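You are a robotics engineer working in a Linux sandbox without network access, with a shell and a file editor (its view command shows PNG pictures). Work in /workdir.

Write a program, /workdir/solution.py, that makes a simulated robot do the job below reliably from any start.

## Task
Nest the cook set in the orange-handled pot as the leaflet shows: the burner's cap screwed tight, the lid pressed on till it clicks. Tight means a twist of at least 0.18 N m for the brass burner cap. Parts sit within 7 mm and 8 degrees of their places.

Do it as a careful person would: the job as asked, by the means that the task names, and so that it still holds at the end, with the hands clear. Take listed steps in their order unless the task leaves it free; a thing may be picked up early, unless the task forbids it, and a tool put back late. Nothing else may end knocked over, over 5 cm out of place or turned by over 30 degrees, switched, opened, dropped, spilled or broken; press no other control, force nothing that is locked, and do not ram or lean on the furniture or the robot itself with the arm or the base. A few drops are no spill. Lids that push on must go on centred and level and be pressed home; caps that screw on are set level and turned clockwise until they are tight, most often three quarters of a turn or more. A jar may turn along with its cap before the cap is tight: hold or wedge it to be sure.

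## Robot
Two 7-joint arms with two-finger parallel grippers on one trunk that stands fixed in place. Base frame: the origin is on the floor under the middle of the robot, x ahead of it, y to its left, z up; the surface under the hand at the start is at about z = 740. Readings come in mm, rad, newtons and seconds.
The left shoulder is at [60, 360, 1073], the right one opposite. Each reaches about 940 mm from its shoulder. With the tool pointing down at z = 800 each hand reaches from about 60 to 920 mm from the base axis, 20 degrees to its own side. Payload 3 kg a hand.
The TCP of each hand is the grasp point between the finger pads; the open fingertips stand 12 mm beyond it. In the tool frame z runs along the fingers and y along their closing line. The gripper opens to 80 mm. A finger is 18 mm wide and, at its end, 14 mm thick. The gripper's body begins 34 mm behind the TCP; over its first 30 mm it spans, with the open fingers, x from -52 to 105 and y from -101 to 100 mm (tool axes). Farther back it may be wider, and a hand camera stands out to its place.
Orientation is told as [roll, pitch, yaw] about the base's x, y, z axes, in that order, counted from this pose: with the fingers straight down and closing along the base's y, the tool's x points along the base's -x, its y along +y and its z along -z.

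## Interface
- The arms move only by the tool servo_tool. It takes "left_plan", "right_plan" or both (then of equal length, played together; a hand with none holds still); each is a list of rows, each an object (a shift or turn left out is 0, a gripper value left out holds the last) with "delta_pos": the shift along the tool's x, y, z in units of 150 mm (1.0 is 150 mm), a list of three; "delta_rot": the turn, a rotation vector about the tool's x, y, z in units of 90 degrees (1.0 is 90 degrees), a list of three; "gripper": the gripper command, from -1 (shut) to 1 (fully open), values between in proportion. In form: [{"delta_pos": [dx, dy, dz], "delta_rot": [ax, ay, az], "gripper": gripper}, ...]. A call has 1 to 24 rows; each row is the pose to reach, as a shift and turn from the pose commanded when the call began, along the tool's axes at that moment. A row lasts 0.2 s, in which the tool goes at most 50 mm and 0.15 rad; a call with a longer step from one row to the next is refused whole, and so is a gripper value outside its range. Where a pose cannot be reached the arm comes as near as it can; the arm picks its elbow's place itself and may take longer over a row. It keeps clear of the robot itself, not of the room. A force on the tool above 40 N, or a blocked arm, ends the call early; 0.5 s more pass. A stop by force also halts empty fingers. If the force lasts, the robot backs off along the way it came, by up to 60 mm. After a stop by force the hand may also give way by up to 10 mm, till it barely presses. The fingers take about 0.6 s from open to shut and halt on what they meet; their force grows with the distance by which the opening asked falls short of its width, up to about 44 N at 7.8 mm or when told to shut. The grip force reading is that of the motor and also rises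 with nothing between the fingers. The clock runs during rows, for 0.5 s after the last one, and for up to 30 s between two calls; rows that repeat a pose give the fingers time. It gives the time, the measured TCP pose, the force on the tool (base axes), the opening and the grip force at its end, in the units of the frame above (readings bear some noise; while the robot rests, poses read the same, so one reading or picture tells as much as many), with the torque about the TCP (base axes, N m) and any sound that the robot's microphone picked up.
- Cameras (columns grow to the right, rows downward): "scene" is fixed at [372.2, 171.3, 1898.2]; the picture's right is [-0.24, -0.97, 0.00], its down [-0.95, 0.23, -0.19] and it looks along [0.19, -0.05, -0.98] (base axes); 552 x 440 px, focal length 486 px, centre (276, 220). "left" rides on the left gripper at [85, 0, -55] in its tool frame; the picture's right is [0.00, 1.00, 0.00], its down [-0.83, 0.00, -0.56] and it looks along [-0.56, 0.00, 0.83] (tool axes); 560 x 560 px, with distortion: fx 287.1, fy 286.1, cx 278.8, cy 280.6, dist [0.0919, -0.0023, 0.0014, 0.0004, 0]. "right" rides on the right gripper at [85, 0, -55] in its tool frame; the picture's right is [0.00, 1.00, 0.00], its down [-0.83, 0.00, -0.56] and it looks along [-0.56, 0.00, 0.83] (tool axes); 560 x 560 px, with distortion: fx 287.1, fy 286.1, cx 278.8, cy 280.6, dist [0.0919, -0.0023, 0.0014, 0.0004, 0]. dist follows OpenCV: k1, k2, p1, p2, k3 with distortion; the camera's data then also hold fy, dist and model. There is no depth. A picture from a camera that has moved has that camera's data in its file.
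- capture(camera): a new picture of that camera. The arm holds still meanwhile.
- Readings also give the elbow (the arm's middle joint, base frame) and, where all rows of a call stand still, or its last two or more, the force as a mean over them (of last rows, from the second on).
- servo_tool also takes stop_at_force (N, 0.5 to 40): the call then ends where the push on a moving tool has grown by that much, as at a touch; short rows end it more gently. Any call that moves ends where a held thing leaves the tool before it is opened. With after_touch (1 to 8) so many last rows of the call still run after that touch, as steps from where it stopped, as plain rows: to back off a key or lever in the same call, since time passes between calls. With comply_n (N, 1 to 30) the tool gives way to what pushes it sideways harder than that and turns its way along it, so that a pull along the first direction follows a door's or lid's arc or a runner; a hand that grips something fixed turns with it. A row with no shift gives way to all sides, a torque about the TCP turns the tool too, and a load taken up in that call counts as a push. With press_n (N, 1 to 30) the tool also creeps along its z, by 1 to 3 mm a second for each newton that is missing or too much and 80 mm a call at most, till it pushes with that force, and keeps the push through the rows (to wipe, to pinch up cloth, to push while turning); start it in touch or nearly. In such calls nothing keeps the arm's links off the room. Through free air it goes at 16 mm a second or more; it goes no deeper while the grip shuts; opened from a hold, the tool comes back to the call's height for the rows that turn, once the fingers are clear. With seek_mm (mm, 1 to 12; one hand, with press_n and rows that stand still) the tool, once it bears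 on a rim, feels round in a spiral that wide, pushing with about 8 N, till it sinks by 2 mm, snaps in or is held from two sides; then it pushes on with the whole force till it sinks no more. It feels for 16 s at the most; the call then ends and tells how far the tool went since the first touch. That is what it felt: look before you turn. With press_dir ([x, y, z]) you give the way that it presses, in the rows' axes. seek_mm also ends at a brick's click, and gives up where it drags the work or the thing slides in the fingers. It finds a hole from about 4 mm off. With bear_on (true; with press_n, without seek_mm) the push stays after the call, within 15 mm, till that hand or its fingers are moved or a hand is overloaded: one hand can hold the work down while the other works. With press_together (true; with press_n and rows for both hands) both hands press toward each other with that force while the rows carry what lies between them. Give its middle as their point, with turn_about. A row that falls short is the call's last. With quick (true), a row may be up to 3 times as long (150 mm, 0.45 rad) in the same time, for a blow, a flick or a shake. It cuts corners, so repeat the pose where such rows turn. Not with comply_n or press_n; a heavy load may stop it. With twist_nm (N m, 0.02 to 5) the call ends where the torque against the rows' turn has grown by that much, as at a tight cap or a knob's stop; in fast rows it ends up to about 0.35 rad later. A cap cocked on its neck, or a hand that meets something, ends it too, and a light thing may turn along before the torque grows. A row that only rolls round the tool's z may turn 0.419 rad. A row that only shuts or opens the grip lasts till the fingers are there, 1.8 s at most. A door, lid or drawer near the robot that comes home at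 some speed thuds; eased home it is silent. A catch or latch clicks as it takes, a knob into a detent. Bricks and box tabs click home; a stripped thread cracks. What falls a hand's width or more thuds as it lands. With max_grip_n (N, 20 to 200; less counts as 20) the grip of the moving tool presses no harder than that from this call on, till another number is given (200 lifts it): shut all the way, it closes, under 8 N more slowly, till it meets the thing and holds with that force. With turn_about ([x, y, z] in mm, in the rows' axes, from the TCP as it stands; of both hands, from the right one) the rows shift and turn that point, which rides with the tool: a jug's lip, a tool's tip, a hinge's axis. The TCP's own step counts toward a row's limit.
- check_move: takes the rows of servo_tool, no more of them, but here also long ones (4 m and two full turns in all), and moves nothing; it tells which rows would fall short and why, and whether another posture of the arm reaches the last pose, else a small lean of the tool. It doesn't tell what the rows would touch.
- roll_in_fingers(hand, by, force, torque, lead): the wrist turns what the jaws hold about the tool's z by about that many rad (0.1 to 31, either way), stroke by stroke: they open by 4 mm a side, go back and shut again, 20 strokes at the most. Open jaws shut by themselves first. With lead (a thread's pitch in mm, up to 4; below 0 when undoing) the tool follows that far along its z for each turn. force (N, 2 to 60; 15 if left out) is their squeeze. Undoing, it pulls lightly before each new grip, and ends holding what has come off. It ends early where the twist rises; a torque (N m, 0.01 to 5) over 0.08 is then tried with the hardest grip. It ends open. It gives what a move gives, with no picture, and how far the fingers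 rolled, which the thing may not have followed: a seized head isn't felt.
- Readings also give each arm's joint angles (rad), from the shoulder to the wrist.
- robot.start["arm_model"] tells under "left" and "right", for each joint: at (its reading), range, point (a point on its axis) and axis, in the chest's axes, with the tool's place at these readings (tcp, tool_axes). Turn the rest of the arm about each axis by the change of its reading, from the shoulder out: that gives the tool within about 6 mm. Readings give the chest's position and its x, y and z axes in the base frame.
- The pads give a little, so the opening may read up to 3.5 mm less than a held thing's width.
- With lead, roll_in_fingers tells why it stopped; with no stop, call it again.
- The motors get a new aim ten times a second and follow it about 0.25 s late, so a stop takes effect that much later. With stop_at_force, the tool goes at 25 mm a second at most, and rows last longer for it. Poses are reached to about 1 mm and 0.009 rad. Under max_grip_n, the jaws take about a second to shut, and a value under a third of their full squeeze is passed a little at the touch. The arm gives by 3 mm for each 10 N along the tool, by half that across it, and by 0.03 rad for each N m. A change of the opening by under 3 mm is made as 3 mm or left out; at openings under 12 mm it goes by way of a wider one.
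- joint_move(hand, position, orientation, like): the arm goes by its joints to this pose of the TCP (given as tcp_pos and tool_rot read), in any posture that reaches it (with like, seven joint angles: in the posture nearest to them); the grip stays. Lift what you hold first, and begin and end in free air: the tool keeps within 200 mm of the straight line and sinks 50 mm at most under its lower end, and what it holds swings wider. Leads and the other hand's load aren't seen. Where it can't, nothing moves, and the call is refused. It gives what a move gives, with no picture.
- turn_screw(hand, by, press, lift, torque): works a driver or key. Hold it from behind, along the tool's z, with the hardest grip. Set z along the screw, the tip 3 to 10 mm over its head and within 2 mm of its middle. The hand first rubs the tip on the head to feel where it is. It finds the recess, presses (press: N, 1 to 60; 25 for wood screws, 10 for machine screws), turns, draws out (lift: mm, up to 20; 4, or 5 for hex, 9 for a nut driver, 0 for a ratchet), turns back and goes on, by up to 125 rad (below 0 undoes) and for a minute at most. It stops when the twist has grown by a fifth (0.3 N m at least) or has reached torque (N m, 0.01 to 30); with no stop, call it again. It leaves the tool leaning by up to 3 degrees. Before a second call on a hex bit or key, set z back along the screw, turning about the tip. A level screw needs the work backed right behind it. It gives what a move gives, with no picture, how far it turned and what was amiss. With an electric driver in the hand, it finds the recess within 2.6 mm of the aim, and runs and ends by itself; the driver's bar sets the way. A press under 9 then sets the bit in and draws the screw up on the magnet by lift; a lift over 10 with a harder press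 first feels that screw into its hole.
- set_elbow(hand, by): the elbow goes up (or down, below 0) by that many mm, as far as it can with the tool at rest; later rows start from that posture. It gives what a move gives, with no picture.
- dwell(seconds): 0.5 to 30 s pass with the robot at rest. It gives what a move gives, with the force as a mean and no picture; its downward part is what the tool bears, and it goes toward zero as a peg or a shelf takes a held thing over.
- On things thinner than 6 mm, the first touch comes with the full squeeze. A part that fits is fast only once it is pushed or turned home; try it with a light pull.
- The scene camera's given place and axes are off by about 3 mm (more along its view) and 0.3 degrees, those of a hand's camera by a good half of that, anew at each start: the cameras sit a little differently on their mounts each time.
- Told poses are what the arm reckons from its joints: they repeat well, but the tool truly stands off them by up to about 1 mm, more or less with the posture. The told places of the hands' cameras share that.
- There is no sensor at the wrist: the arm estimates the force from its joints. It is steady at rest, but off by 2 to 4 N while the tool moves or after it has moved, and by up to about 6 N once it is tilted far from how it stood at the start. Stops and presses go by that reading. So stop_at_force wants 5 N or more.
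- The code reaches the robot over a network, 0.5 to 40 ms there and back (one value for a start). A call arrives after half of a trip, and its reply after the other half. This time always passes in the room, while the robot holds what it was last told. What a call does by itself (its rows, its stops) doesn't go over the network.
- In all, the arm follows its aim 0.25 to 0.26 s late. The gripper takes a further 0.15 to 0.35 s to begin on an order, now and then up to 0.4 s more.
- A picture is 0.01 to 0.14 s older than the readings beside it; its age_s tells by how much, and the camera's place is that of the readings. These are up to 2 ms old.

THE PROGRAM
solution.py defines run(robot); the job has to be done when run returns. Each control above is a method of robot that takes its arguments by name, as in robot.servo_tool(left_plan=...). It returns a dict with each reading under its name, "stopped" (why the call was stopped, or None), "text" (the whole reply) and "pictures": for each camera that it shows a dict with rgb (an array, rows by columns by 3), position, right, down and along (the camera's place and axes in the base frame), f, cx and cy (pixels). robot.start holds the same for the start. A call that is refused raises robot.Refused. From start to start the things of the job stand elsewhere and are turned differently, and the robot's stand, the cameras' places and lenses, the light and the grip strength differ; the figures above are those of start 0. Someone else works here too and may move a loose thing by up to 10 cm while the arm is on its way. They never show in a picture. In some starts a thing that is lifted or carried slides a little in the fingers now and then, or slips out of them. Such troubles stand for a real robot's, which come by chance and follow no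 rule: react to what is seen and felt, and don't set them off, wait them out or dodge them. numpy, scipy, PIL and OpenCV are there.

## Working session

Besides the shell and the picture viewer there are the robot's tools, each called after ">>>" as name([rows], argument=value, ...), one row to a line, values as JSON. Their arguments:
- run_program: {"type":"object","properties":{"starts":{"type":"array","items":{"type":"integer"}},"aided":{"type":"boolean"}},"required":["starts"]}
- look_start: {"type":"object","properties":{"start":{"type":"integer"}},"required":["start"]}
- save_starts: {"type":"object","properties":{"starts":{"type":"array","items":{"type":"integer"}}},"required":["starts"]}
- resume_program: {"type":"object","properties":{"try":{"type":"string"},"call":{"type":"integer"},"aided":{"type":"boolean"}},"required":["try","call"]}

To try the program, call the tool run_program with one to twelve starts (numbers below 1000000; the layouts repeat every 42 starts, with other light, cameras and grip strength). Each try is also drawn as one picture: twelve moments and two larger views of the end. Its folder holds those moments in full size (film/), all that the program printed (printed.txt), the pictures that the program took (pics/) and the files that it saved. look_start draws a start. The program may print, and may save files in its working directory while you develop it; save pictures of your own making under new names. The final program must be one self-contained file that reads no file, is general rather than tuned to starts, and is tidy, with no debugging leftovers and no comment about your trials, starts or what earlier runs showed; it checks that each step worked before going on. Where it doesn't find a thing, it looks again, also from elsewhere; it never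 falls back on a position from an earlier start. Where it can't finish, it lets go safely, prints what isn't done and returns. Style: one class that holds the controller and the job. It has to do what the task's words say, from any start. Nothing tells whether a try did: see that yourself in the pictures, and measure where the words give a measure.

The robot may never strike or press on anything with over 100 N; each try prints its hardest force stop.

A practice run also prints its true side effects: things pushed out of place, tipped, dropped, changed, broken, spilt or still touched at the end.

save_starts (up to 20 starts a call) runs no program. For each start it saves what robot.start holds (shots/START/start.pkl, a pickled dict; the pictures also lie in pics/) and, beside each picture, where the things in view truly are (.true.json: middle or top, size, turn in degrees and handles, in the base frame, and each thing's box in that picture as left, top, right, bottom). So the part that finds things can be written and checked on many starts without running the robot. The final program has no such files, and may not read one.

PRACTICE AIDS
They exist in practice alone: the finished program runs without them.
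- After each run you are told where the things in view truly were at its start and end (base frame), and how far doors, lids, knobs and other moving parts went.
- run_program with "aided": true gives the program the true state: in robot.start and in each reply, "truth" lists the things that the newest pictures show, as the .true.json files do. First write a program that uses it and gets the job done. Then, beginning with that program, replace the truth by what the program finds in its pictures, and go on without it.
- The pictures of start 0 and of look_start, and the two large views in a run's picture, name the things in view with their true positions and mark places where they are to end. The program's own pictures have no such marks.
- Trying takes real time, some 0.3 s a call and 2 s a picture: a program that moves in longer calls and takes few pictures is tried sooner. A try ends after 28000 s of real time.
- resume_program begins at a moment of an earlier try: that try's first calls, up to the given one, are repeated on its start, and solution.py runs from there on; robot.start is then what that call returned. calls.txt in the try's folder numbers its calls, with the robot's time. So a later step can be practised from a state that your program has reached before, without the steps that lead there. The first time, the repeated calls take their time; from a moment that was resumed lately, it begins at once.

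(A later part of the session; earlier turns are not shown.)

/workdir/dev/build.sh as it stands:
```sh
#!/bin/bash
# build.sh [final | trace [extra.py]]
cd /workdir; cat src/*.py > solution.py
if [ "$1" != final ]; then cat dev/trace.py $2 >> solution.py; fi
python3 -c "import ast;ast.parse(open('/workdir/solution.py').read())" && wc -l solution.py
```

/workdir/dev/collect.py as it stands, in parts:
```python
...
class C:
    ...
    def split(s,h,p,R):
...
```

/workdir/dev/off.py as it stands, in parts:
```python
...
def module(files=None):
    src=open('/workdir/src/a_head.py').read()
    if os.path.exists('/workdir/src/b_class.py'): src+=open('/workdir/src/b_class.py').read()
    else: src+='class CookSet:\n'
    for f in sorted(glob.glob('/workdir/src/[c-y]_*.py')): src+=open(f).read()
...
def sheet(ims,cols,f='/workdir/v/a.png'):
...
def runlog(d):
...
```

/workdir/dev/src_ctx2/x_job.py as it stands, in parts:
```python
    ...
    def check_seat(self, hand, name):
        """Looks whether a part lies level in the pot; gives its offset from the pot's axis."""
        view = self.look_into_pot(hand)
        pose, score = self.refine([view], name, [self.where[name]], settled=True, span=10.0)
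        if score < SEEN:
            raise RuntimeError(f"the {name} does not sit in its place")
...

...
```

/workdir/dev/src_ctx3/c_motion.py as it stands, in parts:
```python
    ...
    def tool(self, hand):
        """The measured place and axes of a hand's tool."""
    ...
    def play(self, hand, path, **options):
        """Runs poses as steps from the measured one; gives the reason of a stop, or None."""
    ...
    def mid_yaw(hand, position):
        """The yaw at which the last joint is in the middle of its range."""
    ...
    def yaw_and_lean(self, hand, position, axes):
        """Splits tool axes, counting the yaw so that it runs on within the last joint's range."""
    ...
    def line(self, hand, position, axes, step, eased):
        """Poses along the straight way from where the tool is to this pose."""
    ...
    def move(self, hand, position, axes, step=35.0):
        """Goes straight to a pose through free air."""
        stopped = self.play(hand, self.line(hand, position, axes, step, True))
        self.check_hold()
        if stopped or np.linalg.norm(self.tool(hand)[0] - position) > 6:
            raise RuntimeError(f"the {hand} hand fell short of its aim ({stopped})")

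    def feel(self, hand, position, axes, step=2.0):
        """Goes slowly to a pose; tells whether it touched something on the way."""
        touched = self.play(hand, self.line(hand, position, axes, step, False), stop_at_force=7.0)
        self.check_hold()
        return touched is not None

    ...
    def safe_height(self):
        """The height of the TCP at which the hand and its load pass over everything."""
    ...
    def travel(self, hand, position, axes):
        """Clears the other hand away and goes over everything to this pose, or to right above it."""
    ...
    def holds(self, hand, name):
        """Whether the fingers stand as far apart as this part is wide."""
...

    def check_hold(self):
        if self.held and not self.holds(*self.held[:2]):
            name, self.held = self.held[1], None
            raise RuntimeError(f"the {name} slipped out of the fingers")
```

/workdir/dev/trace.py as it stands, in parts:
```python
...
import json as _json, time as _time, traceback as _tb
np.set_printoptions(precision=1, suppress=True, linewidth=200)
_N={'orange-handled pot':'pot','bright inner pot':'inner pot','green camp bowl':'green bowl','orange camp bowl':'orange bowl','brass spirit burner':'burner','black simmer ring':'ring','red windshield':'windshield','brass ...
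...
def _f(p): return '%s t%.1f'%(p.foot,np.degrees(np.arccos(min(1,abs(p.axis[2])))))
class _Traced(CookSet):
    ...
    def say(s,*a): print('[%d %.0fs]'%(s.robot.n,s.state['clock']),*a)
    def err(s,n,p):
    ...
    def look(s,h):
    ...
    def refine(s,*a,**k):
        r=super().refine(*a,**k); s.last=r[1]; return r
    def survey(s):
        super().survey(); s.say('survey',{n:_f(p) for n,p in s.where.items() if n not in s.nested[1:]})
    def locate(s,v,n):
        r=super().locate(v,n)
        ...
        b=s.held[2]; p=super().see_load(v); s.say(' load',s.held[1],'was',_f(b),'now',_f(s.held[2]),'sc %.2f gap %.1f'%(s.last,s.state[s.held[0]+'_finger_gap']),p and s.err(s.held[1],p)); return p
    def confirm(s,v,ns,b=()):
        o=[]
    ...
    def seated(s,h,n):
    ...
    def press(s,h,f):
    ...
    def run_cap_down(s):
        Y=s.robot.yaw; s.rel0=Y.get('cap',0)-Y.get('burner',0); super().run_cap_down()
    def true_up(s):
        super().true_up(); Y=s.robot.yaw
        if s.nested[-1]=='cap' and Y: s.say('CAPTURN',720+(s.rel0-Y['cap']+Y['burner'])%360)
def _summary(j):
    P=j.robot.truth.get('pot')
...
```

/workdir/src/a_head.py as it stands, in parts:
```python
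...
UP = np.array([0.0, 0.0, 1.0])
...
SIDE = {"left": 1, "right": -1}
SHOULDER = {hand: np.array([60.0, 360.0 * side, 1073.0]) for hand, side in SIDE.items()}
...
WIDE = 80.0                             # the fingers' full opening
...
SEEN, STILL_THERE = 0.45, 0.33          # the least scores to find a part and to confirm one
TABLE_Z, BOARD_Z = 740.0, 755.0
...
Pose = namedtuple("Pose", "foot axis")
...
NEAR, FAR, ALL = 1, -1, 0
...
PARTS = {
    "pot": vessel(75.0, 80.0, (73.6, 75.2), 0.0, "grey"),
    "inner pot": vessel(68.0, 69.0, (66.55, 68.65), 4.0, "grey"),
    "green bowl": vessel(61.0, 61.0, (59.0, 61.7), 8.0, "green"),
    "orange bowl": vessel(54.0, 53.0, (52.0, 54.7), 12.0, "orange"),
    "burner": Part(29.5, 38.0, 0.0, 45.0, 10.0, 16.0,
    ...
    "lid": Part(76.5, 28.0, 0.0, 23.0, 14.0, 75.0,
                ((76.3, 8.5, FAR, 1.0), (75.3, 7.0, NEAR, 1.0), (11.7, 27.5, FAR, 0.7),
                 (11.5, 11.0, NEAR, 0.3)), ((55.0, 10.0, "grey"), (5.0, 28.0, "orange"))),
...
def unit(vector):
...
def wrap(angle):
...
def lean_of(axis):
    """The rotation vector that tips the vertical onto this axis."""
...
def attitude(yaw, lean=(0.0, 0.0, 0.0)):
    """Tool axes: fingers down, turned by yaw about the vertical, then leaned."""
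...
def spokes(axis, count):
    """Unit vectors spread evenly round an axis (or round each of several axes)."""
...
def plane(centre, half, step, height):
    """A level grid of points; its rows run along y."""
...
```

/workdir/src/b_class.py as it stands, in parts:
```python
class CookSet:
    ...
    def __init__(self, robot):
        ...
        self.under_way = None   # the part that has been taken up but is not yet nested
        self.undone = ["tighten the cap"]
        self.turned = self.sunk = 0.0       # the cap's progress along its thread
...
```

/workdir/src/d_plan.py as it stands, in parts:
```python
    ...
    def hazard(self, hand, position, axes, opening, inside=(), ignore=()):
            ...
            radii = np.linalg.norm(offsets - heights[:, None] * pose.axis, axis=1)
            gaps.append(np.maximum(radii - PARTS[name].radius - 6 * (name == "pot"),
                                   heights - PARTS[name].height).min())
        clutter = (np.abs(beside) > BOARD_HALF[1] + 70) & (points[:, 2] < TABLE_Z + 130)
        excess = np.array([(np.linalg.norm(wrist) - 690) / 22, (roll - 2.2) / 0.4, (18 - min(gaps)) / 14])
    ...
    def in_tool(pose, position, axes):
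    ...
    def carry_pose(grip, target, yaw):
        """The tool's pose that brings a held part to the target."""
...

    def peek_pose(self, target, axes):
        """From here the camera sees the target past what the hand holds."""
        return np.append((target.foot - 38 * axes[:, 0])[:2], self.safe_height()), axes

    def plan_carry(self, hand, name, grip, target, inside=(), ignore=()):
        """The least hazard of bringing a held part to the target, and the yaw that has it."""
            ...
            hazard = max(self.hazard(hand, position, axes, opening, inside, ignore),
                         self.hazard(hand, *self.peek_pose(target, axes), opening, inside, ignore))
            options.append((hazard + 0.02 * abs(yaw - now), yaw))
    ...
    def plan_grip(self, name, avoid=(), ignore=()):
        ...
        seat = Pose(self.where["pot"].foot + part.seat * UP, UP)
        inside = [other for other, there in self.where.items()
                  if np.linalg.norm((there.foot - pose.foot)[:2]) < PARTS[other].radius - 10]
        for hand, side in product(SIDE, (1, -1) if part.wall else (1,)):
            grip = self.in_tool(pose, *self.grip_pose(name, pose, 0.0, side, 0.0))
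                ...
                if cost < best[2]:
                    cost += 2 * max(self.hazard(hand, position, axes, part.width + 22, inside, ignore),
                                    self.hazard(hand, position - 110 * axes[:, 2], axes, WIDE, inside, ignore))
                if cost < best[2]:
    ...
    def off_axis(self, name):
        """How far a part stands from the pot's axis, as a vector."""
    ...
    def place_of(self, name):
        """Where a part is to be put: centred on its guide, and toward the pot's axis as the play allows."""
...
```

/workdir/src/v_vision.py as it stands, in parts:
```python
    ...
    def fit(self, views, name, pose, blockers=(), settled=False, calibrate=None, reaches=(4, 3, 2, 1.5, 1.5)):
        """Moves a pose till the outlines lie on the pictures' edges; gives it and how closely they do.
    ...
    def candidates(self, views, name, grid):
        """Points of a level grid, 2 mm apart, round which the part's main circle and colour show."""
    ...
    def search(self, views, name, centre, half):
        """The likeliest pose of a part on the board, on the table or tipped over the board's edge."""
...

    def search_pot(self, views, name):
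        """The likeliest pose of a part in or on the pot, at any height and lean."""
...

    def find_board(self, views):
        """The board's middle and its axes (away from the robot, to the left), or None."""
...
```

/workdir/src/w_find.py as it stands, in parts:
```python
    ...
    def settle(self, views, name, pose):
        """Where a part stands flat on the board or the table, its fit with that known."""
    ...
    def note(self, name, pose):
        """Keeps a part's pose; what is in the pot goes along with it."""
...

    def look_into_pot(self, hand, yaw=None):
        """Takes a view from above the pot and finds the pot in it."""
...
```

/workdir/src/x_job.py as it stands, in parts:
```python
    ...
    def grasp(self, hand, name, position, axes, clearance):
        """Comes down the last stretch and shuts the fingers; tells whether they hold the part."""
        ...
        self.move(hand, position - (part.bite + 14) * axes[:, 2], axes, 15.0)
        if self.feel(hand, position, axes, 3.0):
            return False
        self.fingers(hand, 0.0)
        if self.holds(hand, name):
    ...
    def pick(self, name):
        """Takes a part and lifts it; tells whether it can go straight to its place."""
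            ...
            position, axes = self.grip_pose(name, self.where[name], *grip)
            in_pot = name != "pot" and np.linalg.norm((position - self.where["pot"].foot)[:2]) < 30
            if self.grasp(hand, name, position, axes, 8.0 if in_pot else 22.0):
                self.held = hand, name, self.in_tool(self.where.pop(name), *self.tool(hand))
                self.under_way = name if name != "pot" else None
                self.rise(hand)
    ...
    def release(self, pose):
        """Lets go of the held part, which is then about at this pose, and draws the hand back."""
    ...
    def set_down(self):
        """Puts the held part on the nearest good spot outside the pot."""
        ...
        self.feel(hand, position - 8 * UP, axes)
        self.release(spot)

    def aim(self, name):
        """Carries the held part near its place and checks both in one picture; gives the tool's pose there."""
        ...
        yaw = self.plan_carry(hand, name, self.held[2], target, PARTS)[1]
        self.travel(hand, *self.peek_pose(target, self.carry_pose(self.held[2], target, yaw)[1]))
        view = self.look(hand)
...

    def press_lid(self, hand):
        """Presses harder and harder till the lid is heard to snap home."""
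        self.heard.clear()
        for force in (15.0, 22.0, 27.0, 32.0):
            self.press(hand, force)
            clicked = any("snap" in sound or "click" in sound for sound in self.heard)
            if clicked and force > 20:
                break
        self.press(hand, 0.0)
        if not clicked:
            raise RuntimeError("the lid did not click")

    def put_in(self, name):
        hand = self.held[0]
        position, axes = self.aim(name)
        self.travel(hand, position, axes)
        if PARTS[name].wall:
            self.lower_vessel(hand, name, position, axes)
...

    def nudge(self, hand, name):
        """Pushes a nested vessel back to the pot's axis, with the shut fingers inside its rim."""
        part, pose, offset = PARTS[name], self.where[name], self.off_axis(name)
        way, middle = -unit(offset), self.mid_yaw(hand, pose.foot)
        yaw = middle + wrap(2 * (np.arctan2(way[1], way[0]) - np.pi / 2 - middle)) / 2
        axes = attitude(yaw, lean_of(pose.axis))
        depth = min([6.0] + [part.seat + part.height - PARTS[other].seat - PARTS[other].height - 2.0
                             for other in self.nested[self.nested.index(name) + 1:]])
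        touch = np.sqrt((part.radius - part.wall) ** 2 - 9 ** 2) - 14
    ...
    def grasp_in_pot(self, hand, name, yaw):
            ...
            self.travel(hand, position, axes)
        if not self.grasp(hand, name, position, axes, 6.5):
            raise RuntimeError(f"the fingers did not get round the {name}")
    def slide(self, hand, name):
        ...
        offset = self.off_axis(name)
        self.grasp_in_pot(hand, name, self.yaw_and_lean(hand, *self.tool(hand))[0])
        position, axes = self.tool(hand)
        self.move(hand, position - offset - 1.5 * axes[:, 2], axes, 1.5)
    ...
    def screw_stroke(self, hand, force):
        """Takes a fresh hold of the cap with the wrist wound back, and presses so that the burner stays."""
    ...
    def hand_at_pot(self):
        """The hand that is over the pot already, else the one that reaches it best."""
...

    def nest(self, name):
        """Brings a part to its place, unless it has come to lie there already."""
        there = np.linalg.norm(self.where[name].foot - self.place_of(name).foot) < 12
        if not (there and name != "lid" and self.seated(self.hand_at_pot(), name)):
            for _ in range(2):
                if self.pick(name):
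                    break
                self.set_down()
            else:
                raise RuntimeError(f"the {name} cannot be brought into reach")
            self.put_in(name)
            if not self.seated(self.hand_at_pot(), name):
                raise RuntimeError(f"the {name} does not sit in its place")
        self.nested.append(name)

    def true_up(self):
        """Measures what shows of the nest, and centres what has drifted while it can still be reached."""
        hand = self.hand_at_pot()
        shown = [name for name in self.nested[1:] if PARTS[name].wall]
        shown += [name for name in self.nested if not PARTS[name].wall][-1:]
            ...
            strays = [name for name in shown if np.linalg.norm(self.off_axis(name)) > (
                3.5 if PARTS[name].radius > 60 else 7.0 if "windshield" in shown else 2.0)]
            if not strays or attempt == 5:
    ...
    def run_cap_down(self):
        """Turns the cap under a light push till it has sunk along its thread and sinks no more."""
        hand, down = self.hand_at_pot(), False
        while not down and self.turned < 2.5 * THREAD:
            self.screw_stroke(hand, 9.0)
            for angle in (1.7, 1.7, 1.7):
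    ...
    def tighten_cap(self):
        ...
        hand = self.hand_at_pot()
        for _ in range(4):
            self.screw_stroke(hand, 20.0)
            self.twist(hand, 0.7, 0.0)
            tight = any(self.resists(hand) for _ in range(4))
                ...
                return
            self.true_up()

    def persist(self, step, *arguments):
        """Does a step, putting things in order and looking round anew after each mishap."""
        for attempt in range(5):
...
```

```bash
cd /workdir; cat > dev/ed.py <<'EOF'
def sub(p,old,new):
    s=open(p).read(); assert s.count(old)==1,(p,old,s.count(old)); open(p,'w').write(s.replace(old,new))
def between(p,a,b,new):
    s=open(p).read(); i=s.index(a); k=s.index(b,i) if b else len(s); open(p,'w').write(s[:i]+new+s[k:])
A,B,C,D,V,W,X=['/workdir/src/'+n+'.py' for n in 'a_head b_class c_motion d_plan v_vision w_find x_job'.split()]
T='/workdir/dev/trace.py'
EOF
python3 - <<'EOF'
import sys; sys.path.insert(0,'dev')
from ed import *
sub(A,"((76.3, 8.5, FAR, 1.0), (75.3, 7.0, NEAR, 1.0)","((75.4, 9.4, FAR, 1.0), (75.2, 7.4, NEAR, 1.0)")
# motion
between(C,'        """Goes straight to a pose through free air."""','    def feel(','''        """Goes straight to a pose through free air."""
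        for _ in range(2):
            stopped = self.play(hand, self.line(hand, position, axes, step, True))
            self.check_hold()
            if stopped:
                break
            if np.linalg.norm(self.tool(hand)[0] - position) < 6:
                return
        raise RuntimeError(f"the {hand} hand fell short of its aim ({stopped})")

''')
between(C,'    def check_hold(',None,'''    def check_hold(self):
        """Notices a lost load, which is then taken to lie as high as it may have landed."""
        if self.held and not self.holds(*self.held[:2]):
            (hand, name, grip), self.held = self.held, None
            position, axes = self.tool(hand)
            self.where[name] = Pose(np.append((position + axes @ grip.foot)[:2], BOARD_Z + 100), UP)
            raise RuntimeError(f"the {name} slipped out of the fingers")

''')
# planning
sub(D,'''            gaps.append(np.maximum(radii - PARTS[name].radius - 6 * (name == "pot"),
                                   heights - PARTS[name].height).min())
''','''            outside = radii - PARTS[name].radius
            sideways = (np.abs(outside) if PARTS[name].wall else outside) - 6 * (name == "pot")
            gaps.append(np.maximum(sideways, heights - PARTS[name].height).min())
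''')
between(D,'        inside = [other for other, there','        for hand, side in product','')
sub(D,'part.width + 22, inside, ignore)','part.width + 22, [name], ignore)')
sub(D,'WIDE, inside, ignore)','WIDE, [name], ignore)')
sub(D,'''    def peek_pose(self, target, axes):
        """From here the camera sees the target past what the hand holds."""
        return np.append((target.foot - 38 * axes[:, 0])[:2], self.safe_height()), axes
''','''    def peek_pose(self, name, target, axes):
        """From here the camera sees the target past the part that the hand holds."""
        height = self.safe_height() + (55 if name == "lid" else 0)
        return np.append((target.foot - 38 * axes[:, 0])[:2], height), axes
''')
sub(D,'self.peek_pose(target, axes)','self.peek_pose(name, target, axes)')
sub(X,'self.peek_pose(target, self','self.peek_pose(name, target, self')
# vision
between(V,'    def search_pot(','    def find_board(','''    def search_heap(self, views, name, centre):
        """The likeliest pose of a part that may lie in or on other things, at any height and lean."""
        height, found = PARTS[name].outlines[0][1], []
        leans = [UP] + [turn(0.35 * way) @ UP for way in spokes(UP, 8)]
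        for level in TABLE_Z + np.arange(5, 120, 11):
            for point in self.candidates(views, name, plane(centre, (150, 150), 2.0, level + height))[:2]:
                found.append(self.refine(views, name, [Pose(point - height * axis, axis) for axis in leans], span=9.0))
        return max(found, key=lambda candidate: candidate[1])

''')
between(W,'    def survey(','    def locate(','''    def over_pot(self, name):
        """Whether a part is in the pot or lies on its rim."""
        offset = self.where[name].foot - self.where["pot"].foot
        return offset[2] > 2 and np.linalg.norm(offset[:2]) < PARTS["pot"].radius + PARTS[name].radius - 25

    def find_fallen(self, name):
        """Looks from close by for a part that has left the hand; tells whether it is found."""
        centre = self.where[name].foot
        hand = min(SIDE, key=lambda hand: np.linalg.norm(centre - SHOULDER[hand]))
        outward = (centre - SHOULDER[hand]) * [1, 1, 0]
        above = np.append((centre - unit(outward) * max(np.linalg.norm(outward) - 700, 0))[:2], BOARD_Z + 225)
        views = []
        for yaw in self.mid_yaw(hand, above) + np.array([-1.9, 0.0, 1.9]):
            self.travel(hand, above, attitude(yaw))
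            views.append(self.look(hand))
        pose, score = self.search_heap(views, name, centre)
        if score > SEEN + 0.1:
            self.note(name, self.settle(views, name, pose))
        return score > SEEN + 0.1

    def survey(self):
        """Finds the board, the pot and every loose part, from new places while any is missing."""
        missing = [name for name in PARTS if name not in self.nested[1:]]
        if self.under_way in missing and self.find_fallen(self.under_way):
            if self.under_way != "pot" and self.over_pot(self.under_way):
                return
            missing.remove(self.under_way)
        for height, far, wide, yaw in ((1090, 670, 400, 0.0), (1010, 730, 480, 0.4), (1150, 600, 300, -0.4)):
            views = []
            for hand, side in SIDE.items():
                for x, y in ((far - 170, wide), (far, wide), (far, 110), (far - 170, 110)):
                    self.travel(hand, np.array([x, y * side, height]), attitude(yaw * side, (0.0, 0.2, 0.0)))
                    views.append(self.look(hand))
            self.board = self.board or self.find_board(views)
            for name in list(missing) if self.board else []:
                pose, score = self.search(views, name, (660, 0), (360, 660))
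                if score > SEEN:
                    self.note(name, self.settle(views, name, pose))
                    missing.remove(name)
            if not missing:
                return
        raise RuntimeError("nowhere to be seen: " + ", ".join(missing))

''')
between(W,'    def look_into_pot(','    def confirm(','''    def look_at_pot(self, hand, yaw=None):
        """Takes a view from above the pot."""
        axes = attitude(self.yaw_and_lean(hand, *self.tool(hand))[0] if yaw is None else yaw)
        self.opening[hand] = WIDE
        self.travel(hand, self.where["pot"].foot + 170 * UP - 15 * axes[:, 0], axes)
        return self.look(hand)

    def look_into_pot(self, hand, yaw=None):
        """Takes a view from above the pot and finds the pot in it."""
        for _ in range(3):
            view = self.look_at_pot(hand, yaw)
            if self.locate([view], "pot") < 20:
                return view
        raise RuntimeError("the pot does not stay put")

    def calibrate(self, hand):
        """Finds how the hand's camera truly sits on its mount, by seeing the pot from all sides."""
        middle = self.mid_yaw(hand, self.where["pot"].foot)
        views = [self.look_into_pot(hand, middle + 1.7 * SIDE[hand])]
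        for yaw, height in ((0.2, 260), (0.0, 150), (-1.6, 170)):
            self.travel(hand, self.where["pot"].foot + height * UP, attitude(middle + yaw * SIDE[hand]))
            views.append(self.look(hand))
        pot = self.refine(views, "pot", [self.where["pot"]], settled=True)[0]
        pot = self.fit(views, "pot", pot, settled=True, calibrate=hand, reaches=(9, 7, 5, 4, 3, 2, 1.5, 1.5))[0]
        if min(self.score([view], "pot", pot) for view in views) < SEEN:
            self.mount[hand] = np.zeros(6)
            raise RuntimeError("the views of the pot do not agree")
        self.note("pot", pot)

    def see_load(self, view):
        """Finds how the held part sits in the fingers; gives its pose, or None if that is not clear."""
        hand, name, grip = self.held
        position, axes = view["tool"]
        pose, score = self.refine([view], name, [Pose(position + axes @ grip.foot, axes @ grip.axis)], span=5.0)
        if score < SEEN + 0.2:
            slid = [Pose(position + axes @ swing @ grip.foot - sink * UP, axes @ swing @ grip.axis)
                    for swing in (turn((0, angle, 0)) for angle in np.linspace(-0.36, 0.36, 7)) for sink in (0, 3, 6, 9)]
            pose, score = max((pose, score + 0.03), self.refine([view], name, slid, span=9.0),
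                              key=lambda found: found[1])
        if score < SEEN:
            return None
        self.held = hand, name, self.in_tool(pose, position, axes)
        return pose

''')
sub(W,'''        view = self.look_into_pot(hand)
        pose, score = self.refine([view], name, [self.place_of(name)]''','''        view = self.look_at_pot(hand) if name == "lid" else self.look_into_pot(hand)
        pose, score = self.refine([view], name, [self.place_of(name)]''')
# job
sub(X,'''        if self.feel(hand, position, axes, 3.0):
            return False
''','''        if self.feel(hand, position, axes, 3.0) and np.linalg.norm(self.tool(hand)[0] - position) > 3:
            return False
''')
sub(X,'self.under_way = name if name != "pot" else None','self.under_way = name')
sub(X,'''            in_pot = name != "pot" and np.linalg.norm((position - self.where["pot"].foot)[:2]) < 30
            if self.grasp(hand, name, position, axes, 8.0 if in_pot else 22.0):''','''            if self.grasp(hand, name, position, axes, 9.0 if self.over_pot(name) else 22.0):''')
sub(X,'''        self.release(spot)
''','''        self.release(spot)
        self.under_way = None
''')
sub(X,'''min([6.0] + [part.seat + part.height - PARTS[other].seat - PARTS[other].height - 2.0
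''','''min([6.0] + [part.height - 2.0 - PARTS[other].height - (self.where[other].foot - pose.foot) @ pose.axis
''')
sub(X,'self.grasp(hand, name, position, axes, 6.5)','self.grasp(hand, name, position, axes, 5.5)')
sub(X,'''        self.grasp_in_pot(hand, name, self.yaw_and_lean(hand, *self.tool(hand))[0])
''','''        self.grasp_in_pot(hand, name, self.yaw_along(hand, offset - self.off_axis("orange bowl")))
''')
sub(X,'''        way, middle = -unit(offset), self.mid_yaw(hand, pose.foot)
        yaw = middle + wrap(2 * (np.arctan2(way[1], way[0]) - np.pi / 2 - middle)) / 2
        axes = attitude(yaw, lean_of(pose.axis))
''','''        way = -unit(offset)
        axes = attitude(self.yaw_along(hand, np.cross(UP, way)), lean_of(pose.axis))
''')
sub(X,'''    def nudge(self''','''    def yaw_along(self, hand, way):
        """The handiest yaw over the pot at which the fingers close at right angles to this direction."""
        middle = self.mid_yaw(hand, self.where["pot"].foot)
        return middle + wrap(2 * (np.arctan2(way[1], way[0]) - middle)) / 2

    def nudge(self''')
between(X,'    def press_lid(','    def put_in(','''    def press_lid(self, hand):
        """Presses the lid till it is heard to snap home, feeling round for the pot's mouth if it does not."""
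        self.heard.clear()
        for force in (15.0, 23.0, 28.0, 33.0):
            if force > 25:
                self.press(hand, 0.0)
                self.play(hand, [self.tool(hand)] * 4, press_n=15.0, seek_mm=5.0)
            self.press(hand, force)
            clicked = any("snap" in sound or "click" in sound for sound in self.heard)
            if clicked and force > 20:
                self.undone.remove("press the lid home")
                break
        self.press(hand, 0.0)
        if not clicked:
            raise RuntimeError("the lid did not click")

''')
between(X,'    def nest(self','    def true_up','''    def nest(self, name):
        """Brings a part to its place, unless it has come to lie there already."""
        if name == "lid":
            there = "press the lid home" not in self.undone
        else:
            there = self.over_pot(name) and self.seated(self.hand_at_pot(), name)
        if not there:
            for _ in range(2):
                if self.pick(name):
                    break
                self.set_down()
            else:
                raise RuntimeError(f"the {name} cannot be brought into reach")
            self.put_in(name)
            if not self.seated(self.hand_at_pot(), name):
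                raise RuntimeError(f"the {name} does not sit in its place")
        self.nested.append(name)

''')
sub(B,'self.undone = ["tighten the cap"]','self.undone = ["tighten the cap", "press the lid home"]')
sub(X,'''        hand, down = self.hand_at_pot(), False
''','''        hand, down = self.hand_at_pot(), False
        self.confirm(self.look_into_pot(hand), ["cap"])
''')
sub(X,'''        for _ in range(4):
            self.screw_stroke(hand, 20.0)''','''        for _ in range(4):
            self.true_up()
            self.screw_stroke(hand, 20.0)''')
sub(X,'''                return
            self.true_up()

''','''                return

''')
sub(X,'''7.0 if "windshield" in shown else 2.0)]''','''7.0 if "windshield" in shown else 2.3)]''')
# trace to a file
sub(T,"np.set_printoptions(","_out=open('trace.txt','w',buffering=1); _print=print\ndef print(*a):\n    _print(*a,file=_out)\n    if str(a[0]).startswith(('Trouble','Not done','Giving','The set','TRUE','END','Traceback')) or 'CAPTURN' in a[1:2]: _print(*a)\nnp.set_printoptions(")
sub(T,"Y=s.robot.yaw; s.rel0=Y.get('cap',0)-Y.get('burner',0); super().run_cap_down()","Y=s.robot.yaw\n        if not s.turned: s.rel0=Y.get('cap',0)-Y.get('burner',0)\n        super().run_cap_down()")
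sub(T,"    def survey(s):","    def find_fallen(s,n):\n        r=super().find_fallen(n); s.say('FALLEN',n,r,_f(s.where[n]),s.err(n,s.where[n])); return r\n    def search_heap(s,*a):\n        r=super().search_heap(*a); s.say(' heap',_f(r[0]),'%.2f'%r[1]); return r\n    def survey(s):")
EOF
dev/build.sh trace; sed -n '/def screw_stroke/,/def end_stroke/p' src/x_job.py
```

```text
1283 solution.py
    def screw_stroke(self, hand, force):
        """Takes a fresh hold of the cap with the wrist wound back, and presses so that the burner stays."""
        pot = self.where["pot"]
        height = PARTS["cap"].seat - min(self.sunk, THREAD * PITCH / (2 * np.pi))
        self.where["cap"] = Pose(pot.foot + self.off_axis("cap") + height * pot.axis, pot.axis)
        self.grasp_in_pot(hand, "cap", self.mid_yaw(hand, pot.foot) + 2.55)
        self.press(hand, force)

    def end_stroke(self, hand):
```

```bash
cd /workdir; cat > dev/drop.py <<'EOF'

_rng=np.random.default_rng(0)
class _Drop(_Traced):
    dropped=set()
    def aim(s,n):
        if n not in s.dropped:
            s.dropped.add(n); h=s.held[0]; t=s.place_of(n); rng=np.random.default_rng(int(abs(s.where['pot'].foot[1])*1000+s.state['clock']))
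            yaw=s.plan_carry(h,n,s.held[2],t,PARTS)[1]
            p,a=s.peek_pose(n,t,s.carry_pose(s.held[2],t,yaw)[1])
            path=s.line(h,p,a,35.0,True); k=int(rng.uniform(0.3,1.0)*len(path))
            s.play(h,path[:k]); s.opening[h]=min(WIDE,PARTS[n].width+9); s.play(h,(path[k:]+[path[-1]]*3)[:3])
            s.robot.capture(camera='scene'); s.robot.capture(camera=h); T=s.robot.truth
            print('Trouble: DROP',n,'%.2f'%(k/len(path)),'rel pot',T[n][0]-[*T['pot'][0][:2],0],'tilt',T[n][1])
            s.check_hold()
        return super().aim(n)
_Traced=_Drop
EOF
sed -i 's/^def _summary(j):/_Base=_Traced\ndef _summary(j):/' dev/trace.py; dev/build.sh trace dev/drop.py
```

```text
1300 solution.py
```

>>> run_program(starts=[2,4,5,7], aided=true)

```text
start 2: the program ran to its end; ended at 472 s after 213 calls; force stops 0; side effects: none; picture: runs/027_start2/film.png
truly, at the start (base frame, mm): orange-handled pot middle [605.0, 95.0, 795.0], turned -171.0 degrees; bright inner pot middle [575.0, 281.0, 790.0], turned -17.0 degrees; green camp bowl middle [597.0, -87.0, 786.0], turned -91.0 degrees; orange camp bowl middle [738.0, 548.0, 779.0], turned 158.0 degrees; brass spirit burner middle [770.0, 29.0, 774.0], turned -25.0 degrees; black simmer ring middle [786.0, 295.0, 761.0], turned 139.0 degrees; red windshield middle [581.0, 514.0, 779.0], turned 27.0 degrees; brass burner cap middle [728.0, -104.0, 761.0], turned -76.0 degrees; cook set lid middle [714.0, -342.0, 769.0], turned 166.0 degrees; cook set board middle [660.0, 97.0, 747.0], turned -91.0 degrees
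truly, at the end (base frame, mm): orange-handled pot middle [605.0, 94.0, 795.0], turned -171.0 degrees; bright inner pot middle [624.0, 210.0, 828.0], turned -18.0 degrees; green camp bowl middle [597.0, -87.0, 786.0], turned -91.0 degrees; brass spirit burner middle [770.0, 29.0, 774.0], turned -25.0 degrees; black simmer ring middle [786.0, 295.0, 761.0], turned 139.0 degrees; red windshield middle [581.0, 514.0, 779.0], turned 27.0 degrees; brass burner cap middle [728.0, -104.0, 761.0], turned -76.0 degrees; cook set lid middle [714.0, -342.0, 769.0], turned 166.0 degrees; green hiking shorts middle [529.0, -592.0, 773.0], its own corners (two of the hem, then the upper outer ends) [[482.0, -582.0, 741.0], [487.0, -699.0, 741.0], [596.0, -714.0, 745.0], [622.0, -565.0, 743.0]], the middle of its top edge [551.0, -669.0, 741.0], 19% lying open
Trouble: DROP inner pot 0.30 rel pot [ 18.5 119.5 828. ] tilt 57
Trouble: the inner pot slipped out of the fingers
Trouble: the inner pot is not where it was
Trouble: the inner pot is not where it was
Trouble: the inner pot is not where it was
Trouble: the inner pot is not where it was
Giving up: the inner pot is not where it was
Not done: tighten the cap, press the lid home, nest the inner pot, nest the green bowl, nest the orange bowl, nest the burner, nest the cap, nest the ring, nest the windshield, nest the lid
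TRUE 
END calls 213 pics 91 clock 472 cpu 126

start 4: the program ran to its end; ended at 216 s after 90 calls; force stops 0; side effects: none; picture: runs/027_start4/film.png
truly, at the start (base frame, mm): orange-handled pot middle [577.0, 47.0, 795.0], turned 116.0 degrees; bright inner pot middle [541.0, 244.0, 790.0], turned 174.0 degrees; green camp bowl middle [532.0, -277.0, 786.0], turned -3.0 degrees; orange camp bowl middle [714.0, 422.0, 782.0], turned -104.0 degrees; brass spirit burner middle [771.0, -88.0, 774.0], turned 157.0 degrees; black simmer ring middle [760.0, 40.0, 761.0], turned -97.0 degrees; red windshield middle [501.0, 402.0, 777.0], turned 110.0 degrees; brass burner cap middle [710.0, -187.0, 761.0], turned -46.0 degrees; cook set lid middle [728.0, -410.0, 769.0], turned 17.0 degrees; cook set board middle [658.0, 11.0, 747.0], turned -91.0 degrees; cook set leaflet middle [932.0, 104.0, 873.0], turned -91.0 degrees
truly, at the end (base frame, mm): orange-handled pot middle [577.0, 47.0, 795.0], turned 116.0 degrees; bright inner pot middle [617.0, 77.0, 870.0], turned 165.0 degrees; green camp bowl middle [532.0, -277.0, 786.0], turned -3.0 degrees; orange camp bowl middle [714.0, 422.0, 782.0], turned -104.0 degrees; brass spirit burner middle [771.0, -88.0, 774.0], turned 157.0 degrees; black simmer ring middle [760.0, 40.0, 761.0], turned -97.0 degrees; red windshield middle [501.0, 402.0, 777.0], turned 110.0 degrees; brass burner cap middle [710.0, -187.0, 761.0], turned -46.0 degrees; cook set lid middle [728.0, -410.0, 769.0], turned 17.0 degrees; green hiking shorts middle [529.0, -692.0, 773.0], its own corners (two of the hem, then the upper outer ends) [[482.0, -682.0, 741.0], [487.0, -799.0, 741.0], [596.0, -814.0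, 745.0], [622.0, -665.0, 743.0]], the middle of its top edge [551.0, -769.0, 741.0], 19% lying open
Trouble: DROP inner pot 0.50 rel pot [ 43.1  31.5 870. ] tilt 0
Trouble: the inner pot slipped out of the fingers
Trouble: the pot is not where it was
Trouble: the pot is not where it was
Trouble: the pot is not where it was
Trouble: the pot is not where it was
Giving up: the pot is not where it was
Not done: tighten the cap, press the lid home, nest the inner pot, nest the green bowl, nest the orange bowl, nest the burner, nest the cap, nest the ring, nest the windshield, nest the lid
TRUE 
END calls 90 pics 35 clock 216 cpu 50

start 5: the program ran to its end; ended at 428 s after 171 calls; force stops 0; side effects: none; picture: runs/027_start5/film.png
truly, at the start (base frame, mm): orange-handled pot middle [566.0, -9.0, 795.0], turned -122.0 degrees; bright inner pot middle [613.0, 180.0, 790.0], turned -90.0 degrees; green camp bowl middle [581.0, -211.0, 786.0], turned 89.0 degrees; orange camp bowl middle [735.0, 362.0, 782.0], turned 135.0 degrees; brass spirit burner middle [740.0, 91.0, 774.0], turned -28.0 degrees; black simmer ring middle [755.0, 201.0, 761.0], turned -100.0 degrees; red windshield middle [524.0, 351.0, 779.0], turned 21.0 degrees; brass burner cap middle [782.0, -227.0, 761.0], turned -11.0 degrees; cook set lid middle [674.0, -402.0, 769.0], turned -105.0 degrees; cook set board middle [668.0, -10.0, 747.0], turned -90.0 degrees
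truly, at the end (base frame, mm): orange-handled pot middle [566.0, -9.0, 795.0], turned -122.0 degrees; bright inner pot middle [715.0, -72.0, 823.0], turned -113.0 degrees; green camp bowl middle [581.0, -211.0, 786.0], turned 89.0 degrees; orange camp bowl middle [735.0, 362.0, 782.0], turned 135.0 degrees; brass spirit burner middle [740.0, 91.0, 774.0], turned -28.0 degrees; black simmer ring middle [755.0, 201.0, 761.0], turned -100.0 degrees; red windshield middle [524.0, 351.0, 779.0], turned 21.0 degrees; brass burner cap middle [782.0, -227.0, 761.0], turned -11.0 degrees; cook set lid middle [674.0, -402.0, 769.0], turned -105.0 degrees; green hiking shorts middle [529.0, -693.0, 773.0], its own corners (two of the hem, then the upper outer ends) [[481.0, -683.0, 741.0], [487.0, -800.0, 741.0], [596.0, -814.0, 745.0], [622.0, -665.0, 743.0]], the middle of its top edge [550.0, -769.0, 741.0], 19% lying open
Trouble: DROP inner pot 0.89 rel pot [141.  -59.1 823. ] tilt 89
Trouble: the inner pot slipped out of the fingers
Trouble: the inner pot is not where it was
Trouble: the inner pot is not where it was
Trouble: the inner pot is not where it was
Trouble: the inner pot is not where it was
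Giving up: the inner pot is not where it was
Not done: tighten the cap, press the lid home, nest the inner pot, nest the green bowl, nest the orange bowl, nest the burner, nest the cap, nest the ring, nest the windshield, nest the lid
TRUE 
END calls 171 pics 68 clock 428 cpu 120

start 7: the program ran to its end; ended at 484 s after 213 calls; force stops 0; side effects: none; picture: runs/027_start7/film.png
truly, at the start (base frame, mm): orange-handled pot middle [579.0, 90.0, 795.0], turned -54.0 degrees; bright inner pot middle [607.0, 279.0, 790.0], turned -91.0 degrees; green camp bowl middle [546.0, -142.0, 786.0], turned -116.0 degrees; orange camp bowl middle [766.0, 379.0, 782.0], turned 94.0 degrees; brass spirit burner middle [744.0, 11.0, 774.0], turned 13.0 degrees; black simmer ring middle [762.0, 241.0, 761.0], turned -98.0 degrees; red windshield middle [716.0, 543.0, 775.0], turned -123.0 degrees; brass burner cap middle [736.0, -105.0, 761.0], turned -167.0 degrees; cook set lid middle [609.0, -341.0, 769.0], turned -7.0 degrees; cook set board middle [658.0, 88.0, 747.0], turned -91.0 degrees
truly, at the end (base frame, mm): orange-handled pot middle [579.0, 90.0, 795.0], turned -54.0 degrees; bright inner pot middle [687.0, 153.0, 827.0], turned -132.0 degrees; green camp bowl middle [546.0, -142.0, 786.0], turned -116.0 degrees; orange camp bowl middle [766.0, 379.0, 782.0], turned 94.0 degrees; brass spirit burner middle [748.0, 7.0, 774.0], turned 12.0 degrees; black simmer ring middle [762.0, 241.0, 761.0], turned -98.0 degrees; red windshield middle [716.0, 543.0, 775.0], turned -123.0 degrees; brass burner cap middle [736.0, -105.0, 761.0], turned -167.0 degrees; cook set lid middle [609.0, -341.0, 769.0], turned -7.0 degrees;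 green hiking shorts middle [529.0, -592.0, 773.0], its own corners (two of the hem, then the upper outer ends) [[482.0, -582.0, 741.0], [487.0, -699.0, 741.0], [596.0, -714.0, 745.0], [622.0, -565.0, 743.0]], the middle of its top edge [551.0, -669.0, 741.0], 19% lying open
Trouble: DROP inner pot 0.67 rel pot [116.2  35.9 828. ] tilt 55
Trouble: the inner pot slipped out of the fingers
Trouble: the inner pot is not where it was
Trouble: the inner pot is not where it was
Trouble: the inner pot is not where it was
Trouble: the inner pot is not where it was
Giving up: the inner pot is not where it was
Not done: tighten the cap, press the lid home, nest the inner pot, nest the green bowl, nest the orange bowl, nest the burner, nest the cap, nest the ring, nest the windshield, nest the lid
TRUE 
END calls 213 pics 91 clock 484 cpu 132
```

```bash
cd /workdir; for s in 2 4 5 7; do grep -E "heap|FALLEN|GRIP|locate" runs/027_start$s/trace.txt | sed -n '4,9p' | cut -c1-150; done
cat > dev/t21.py <<'EOF'
import sys; sys.path.insert(0,'/workdir/dev')
from off import *
ims=[]
for s in (2,5,7):
    j,log=runlog('runs/027_start%d'%s)
    E=[e for e in log if abs(e['p'][2]-980)<3][:3]
    ims+=[cv2.resize(cv2.imread(e['file'])[::-1,::-1],(400,400),interpolation=cv2.INTER_AREA) for e in E]
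sheet(ims,3)
EOF
python3 dev/t21.py && echo ok
```

```text
[45 100s]  locate inner pot [575.4 281.  755. ] t0.0 off 0.1 sc 0.72 err [ 0.4  0.  -0.5] T0
[60 126s]  heap [599.4  67.1 750.6] t19.6 0.36
[60 126s] FALLEN inner pot False [649.9 136.3 855. ] t0.0 err [ 25.9 -73.7  61.5] T57
[95 202s] GRIP inner pot left yaw -0.26 side -1 slant 0.00 True 3.5
[105 229s]  heap [604.3  88.6 772.3] t4.3 0.44
[105 229s] FALLEN inner pot False [605.3  88.1 755. ] t0.0 err [ -18.7 -121.9  -38.5] T57
[43 101s]  locate inner pot [540.4 244.7 755. ] t0.0 off 1.4 sc 0.75 err [-0.6  0.7 -0.5] T0
[45 102s]  locate inner pot [540.3 244.6 755. ] t0.0 off 0.1 sc 0.77 err [-0.7  0.6 -0.5] T0
[60 128s]  heap [616.6  77.  834.6] t1.2 0.62
[60 128s] FALLEN inner pot True [616.6  77.  834.6] t1.2 err [-0.3 -0.8 -0.9] T0
[69 155s]  heap [616.3  76.7 834.9] t0.7 0.68
[69 155s] FALLEN inner pot True [616.3  76.7 834.9] t0.7 err [-0.6  0.1 -0.6] T0
[45 103s]  locate inner pot [613.6 180.8 755. ] t0.0 off 0.1 sc 0.78 err [ 0.6  0.8 -0.5] T0
[61 134s]  heap [543.9 -15.6 758.4] t18.7 0.46
[61 134s] FALLEN inner pot False [640.2 -38.2 855. ] t0.0 err [-74.8  33.8  66.5] T89
[80 169s] GRIP inner pot left yaw -0.90 side -1 slant 0.00 True 2.1
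[90 216s]  heap [568.3 -11.8 775.9] t4.8 0.52
[90 216s] FALLEN inner pot False [569.8 -22.5 755. ] t0.0 err [-145.2   49.5  -33.5] T89
[60 126s]  heap [584.8  92.3 776.1] t4.9 0.44
[60 126s] FALLEN inner pot False [655.6  75.2 855. ] t0.0 err [-31.4 -77.8  62.5] T56
[77 156s] GRIP inner pot left yaw -2.11 side -1 slant 0.00 True 1.9
[86 198s]  heap [579.6  91.9 775.5] t4.1 0.48
[86 198s] FALLEN inner pot False [570.7  89.8 755. ] t0.0 err [-116.3  -63.2  -37.5] T56
[121 272s] GRIP inner pot left yaw -1.51 side -1 slant 0.00 True 2.0
ok
```

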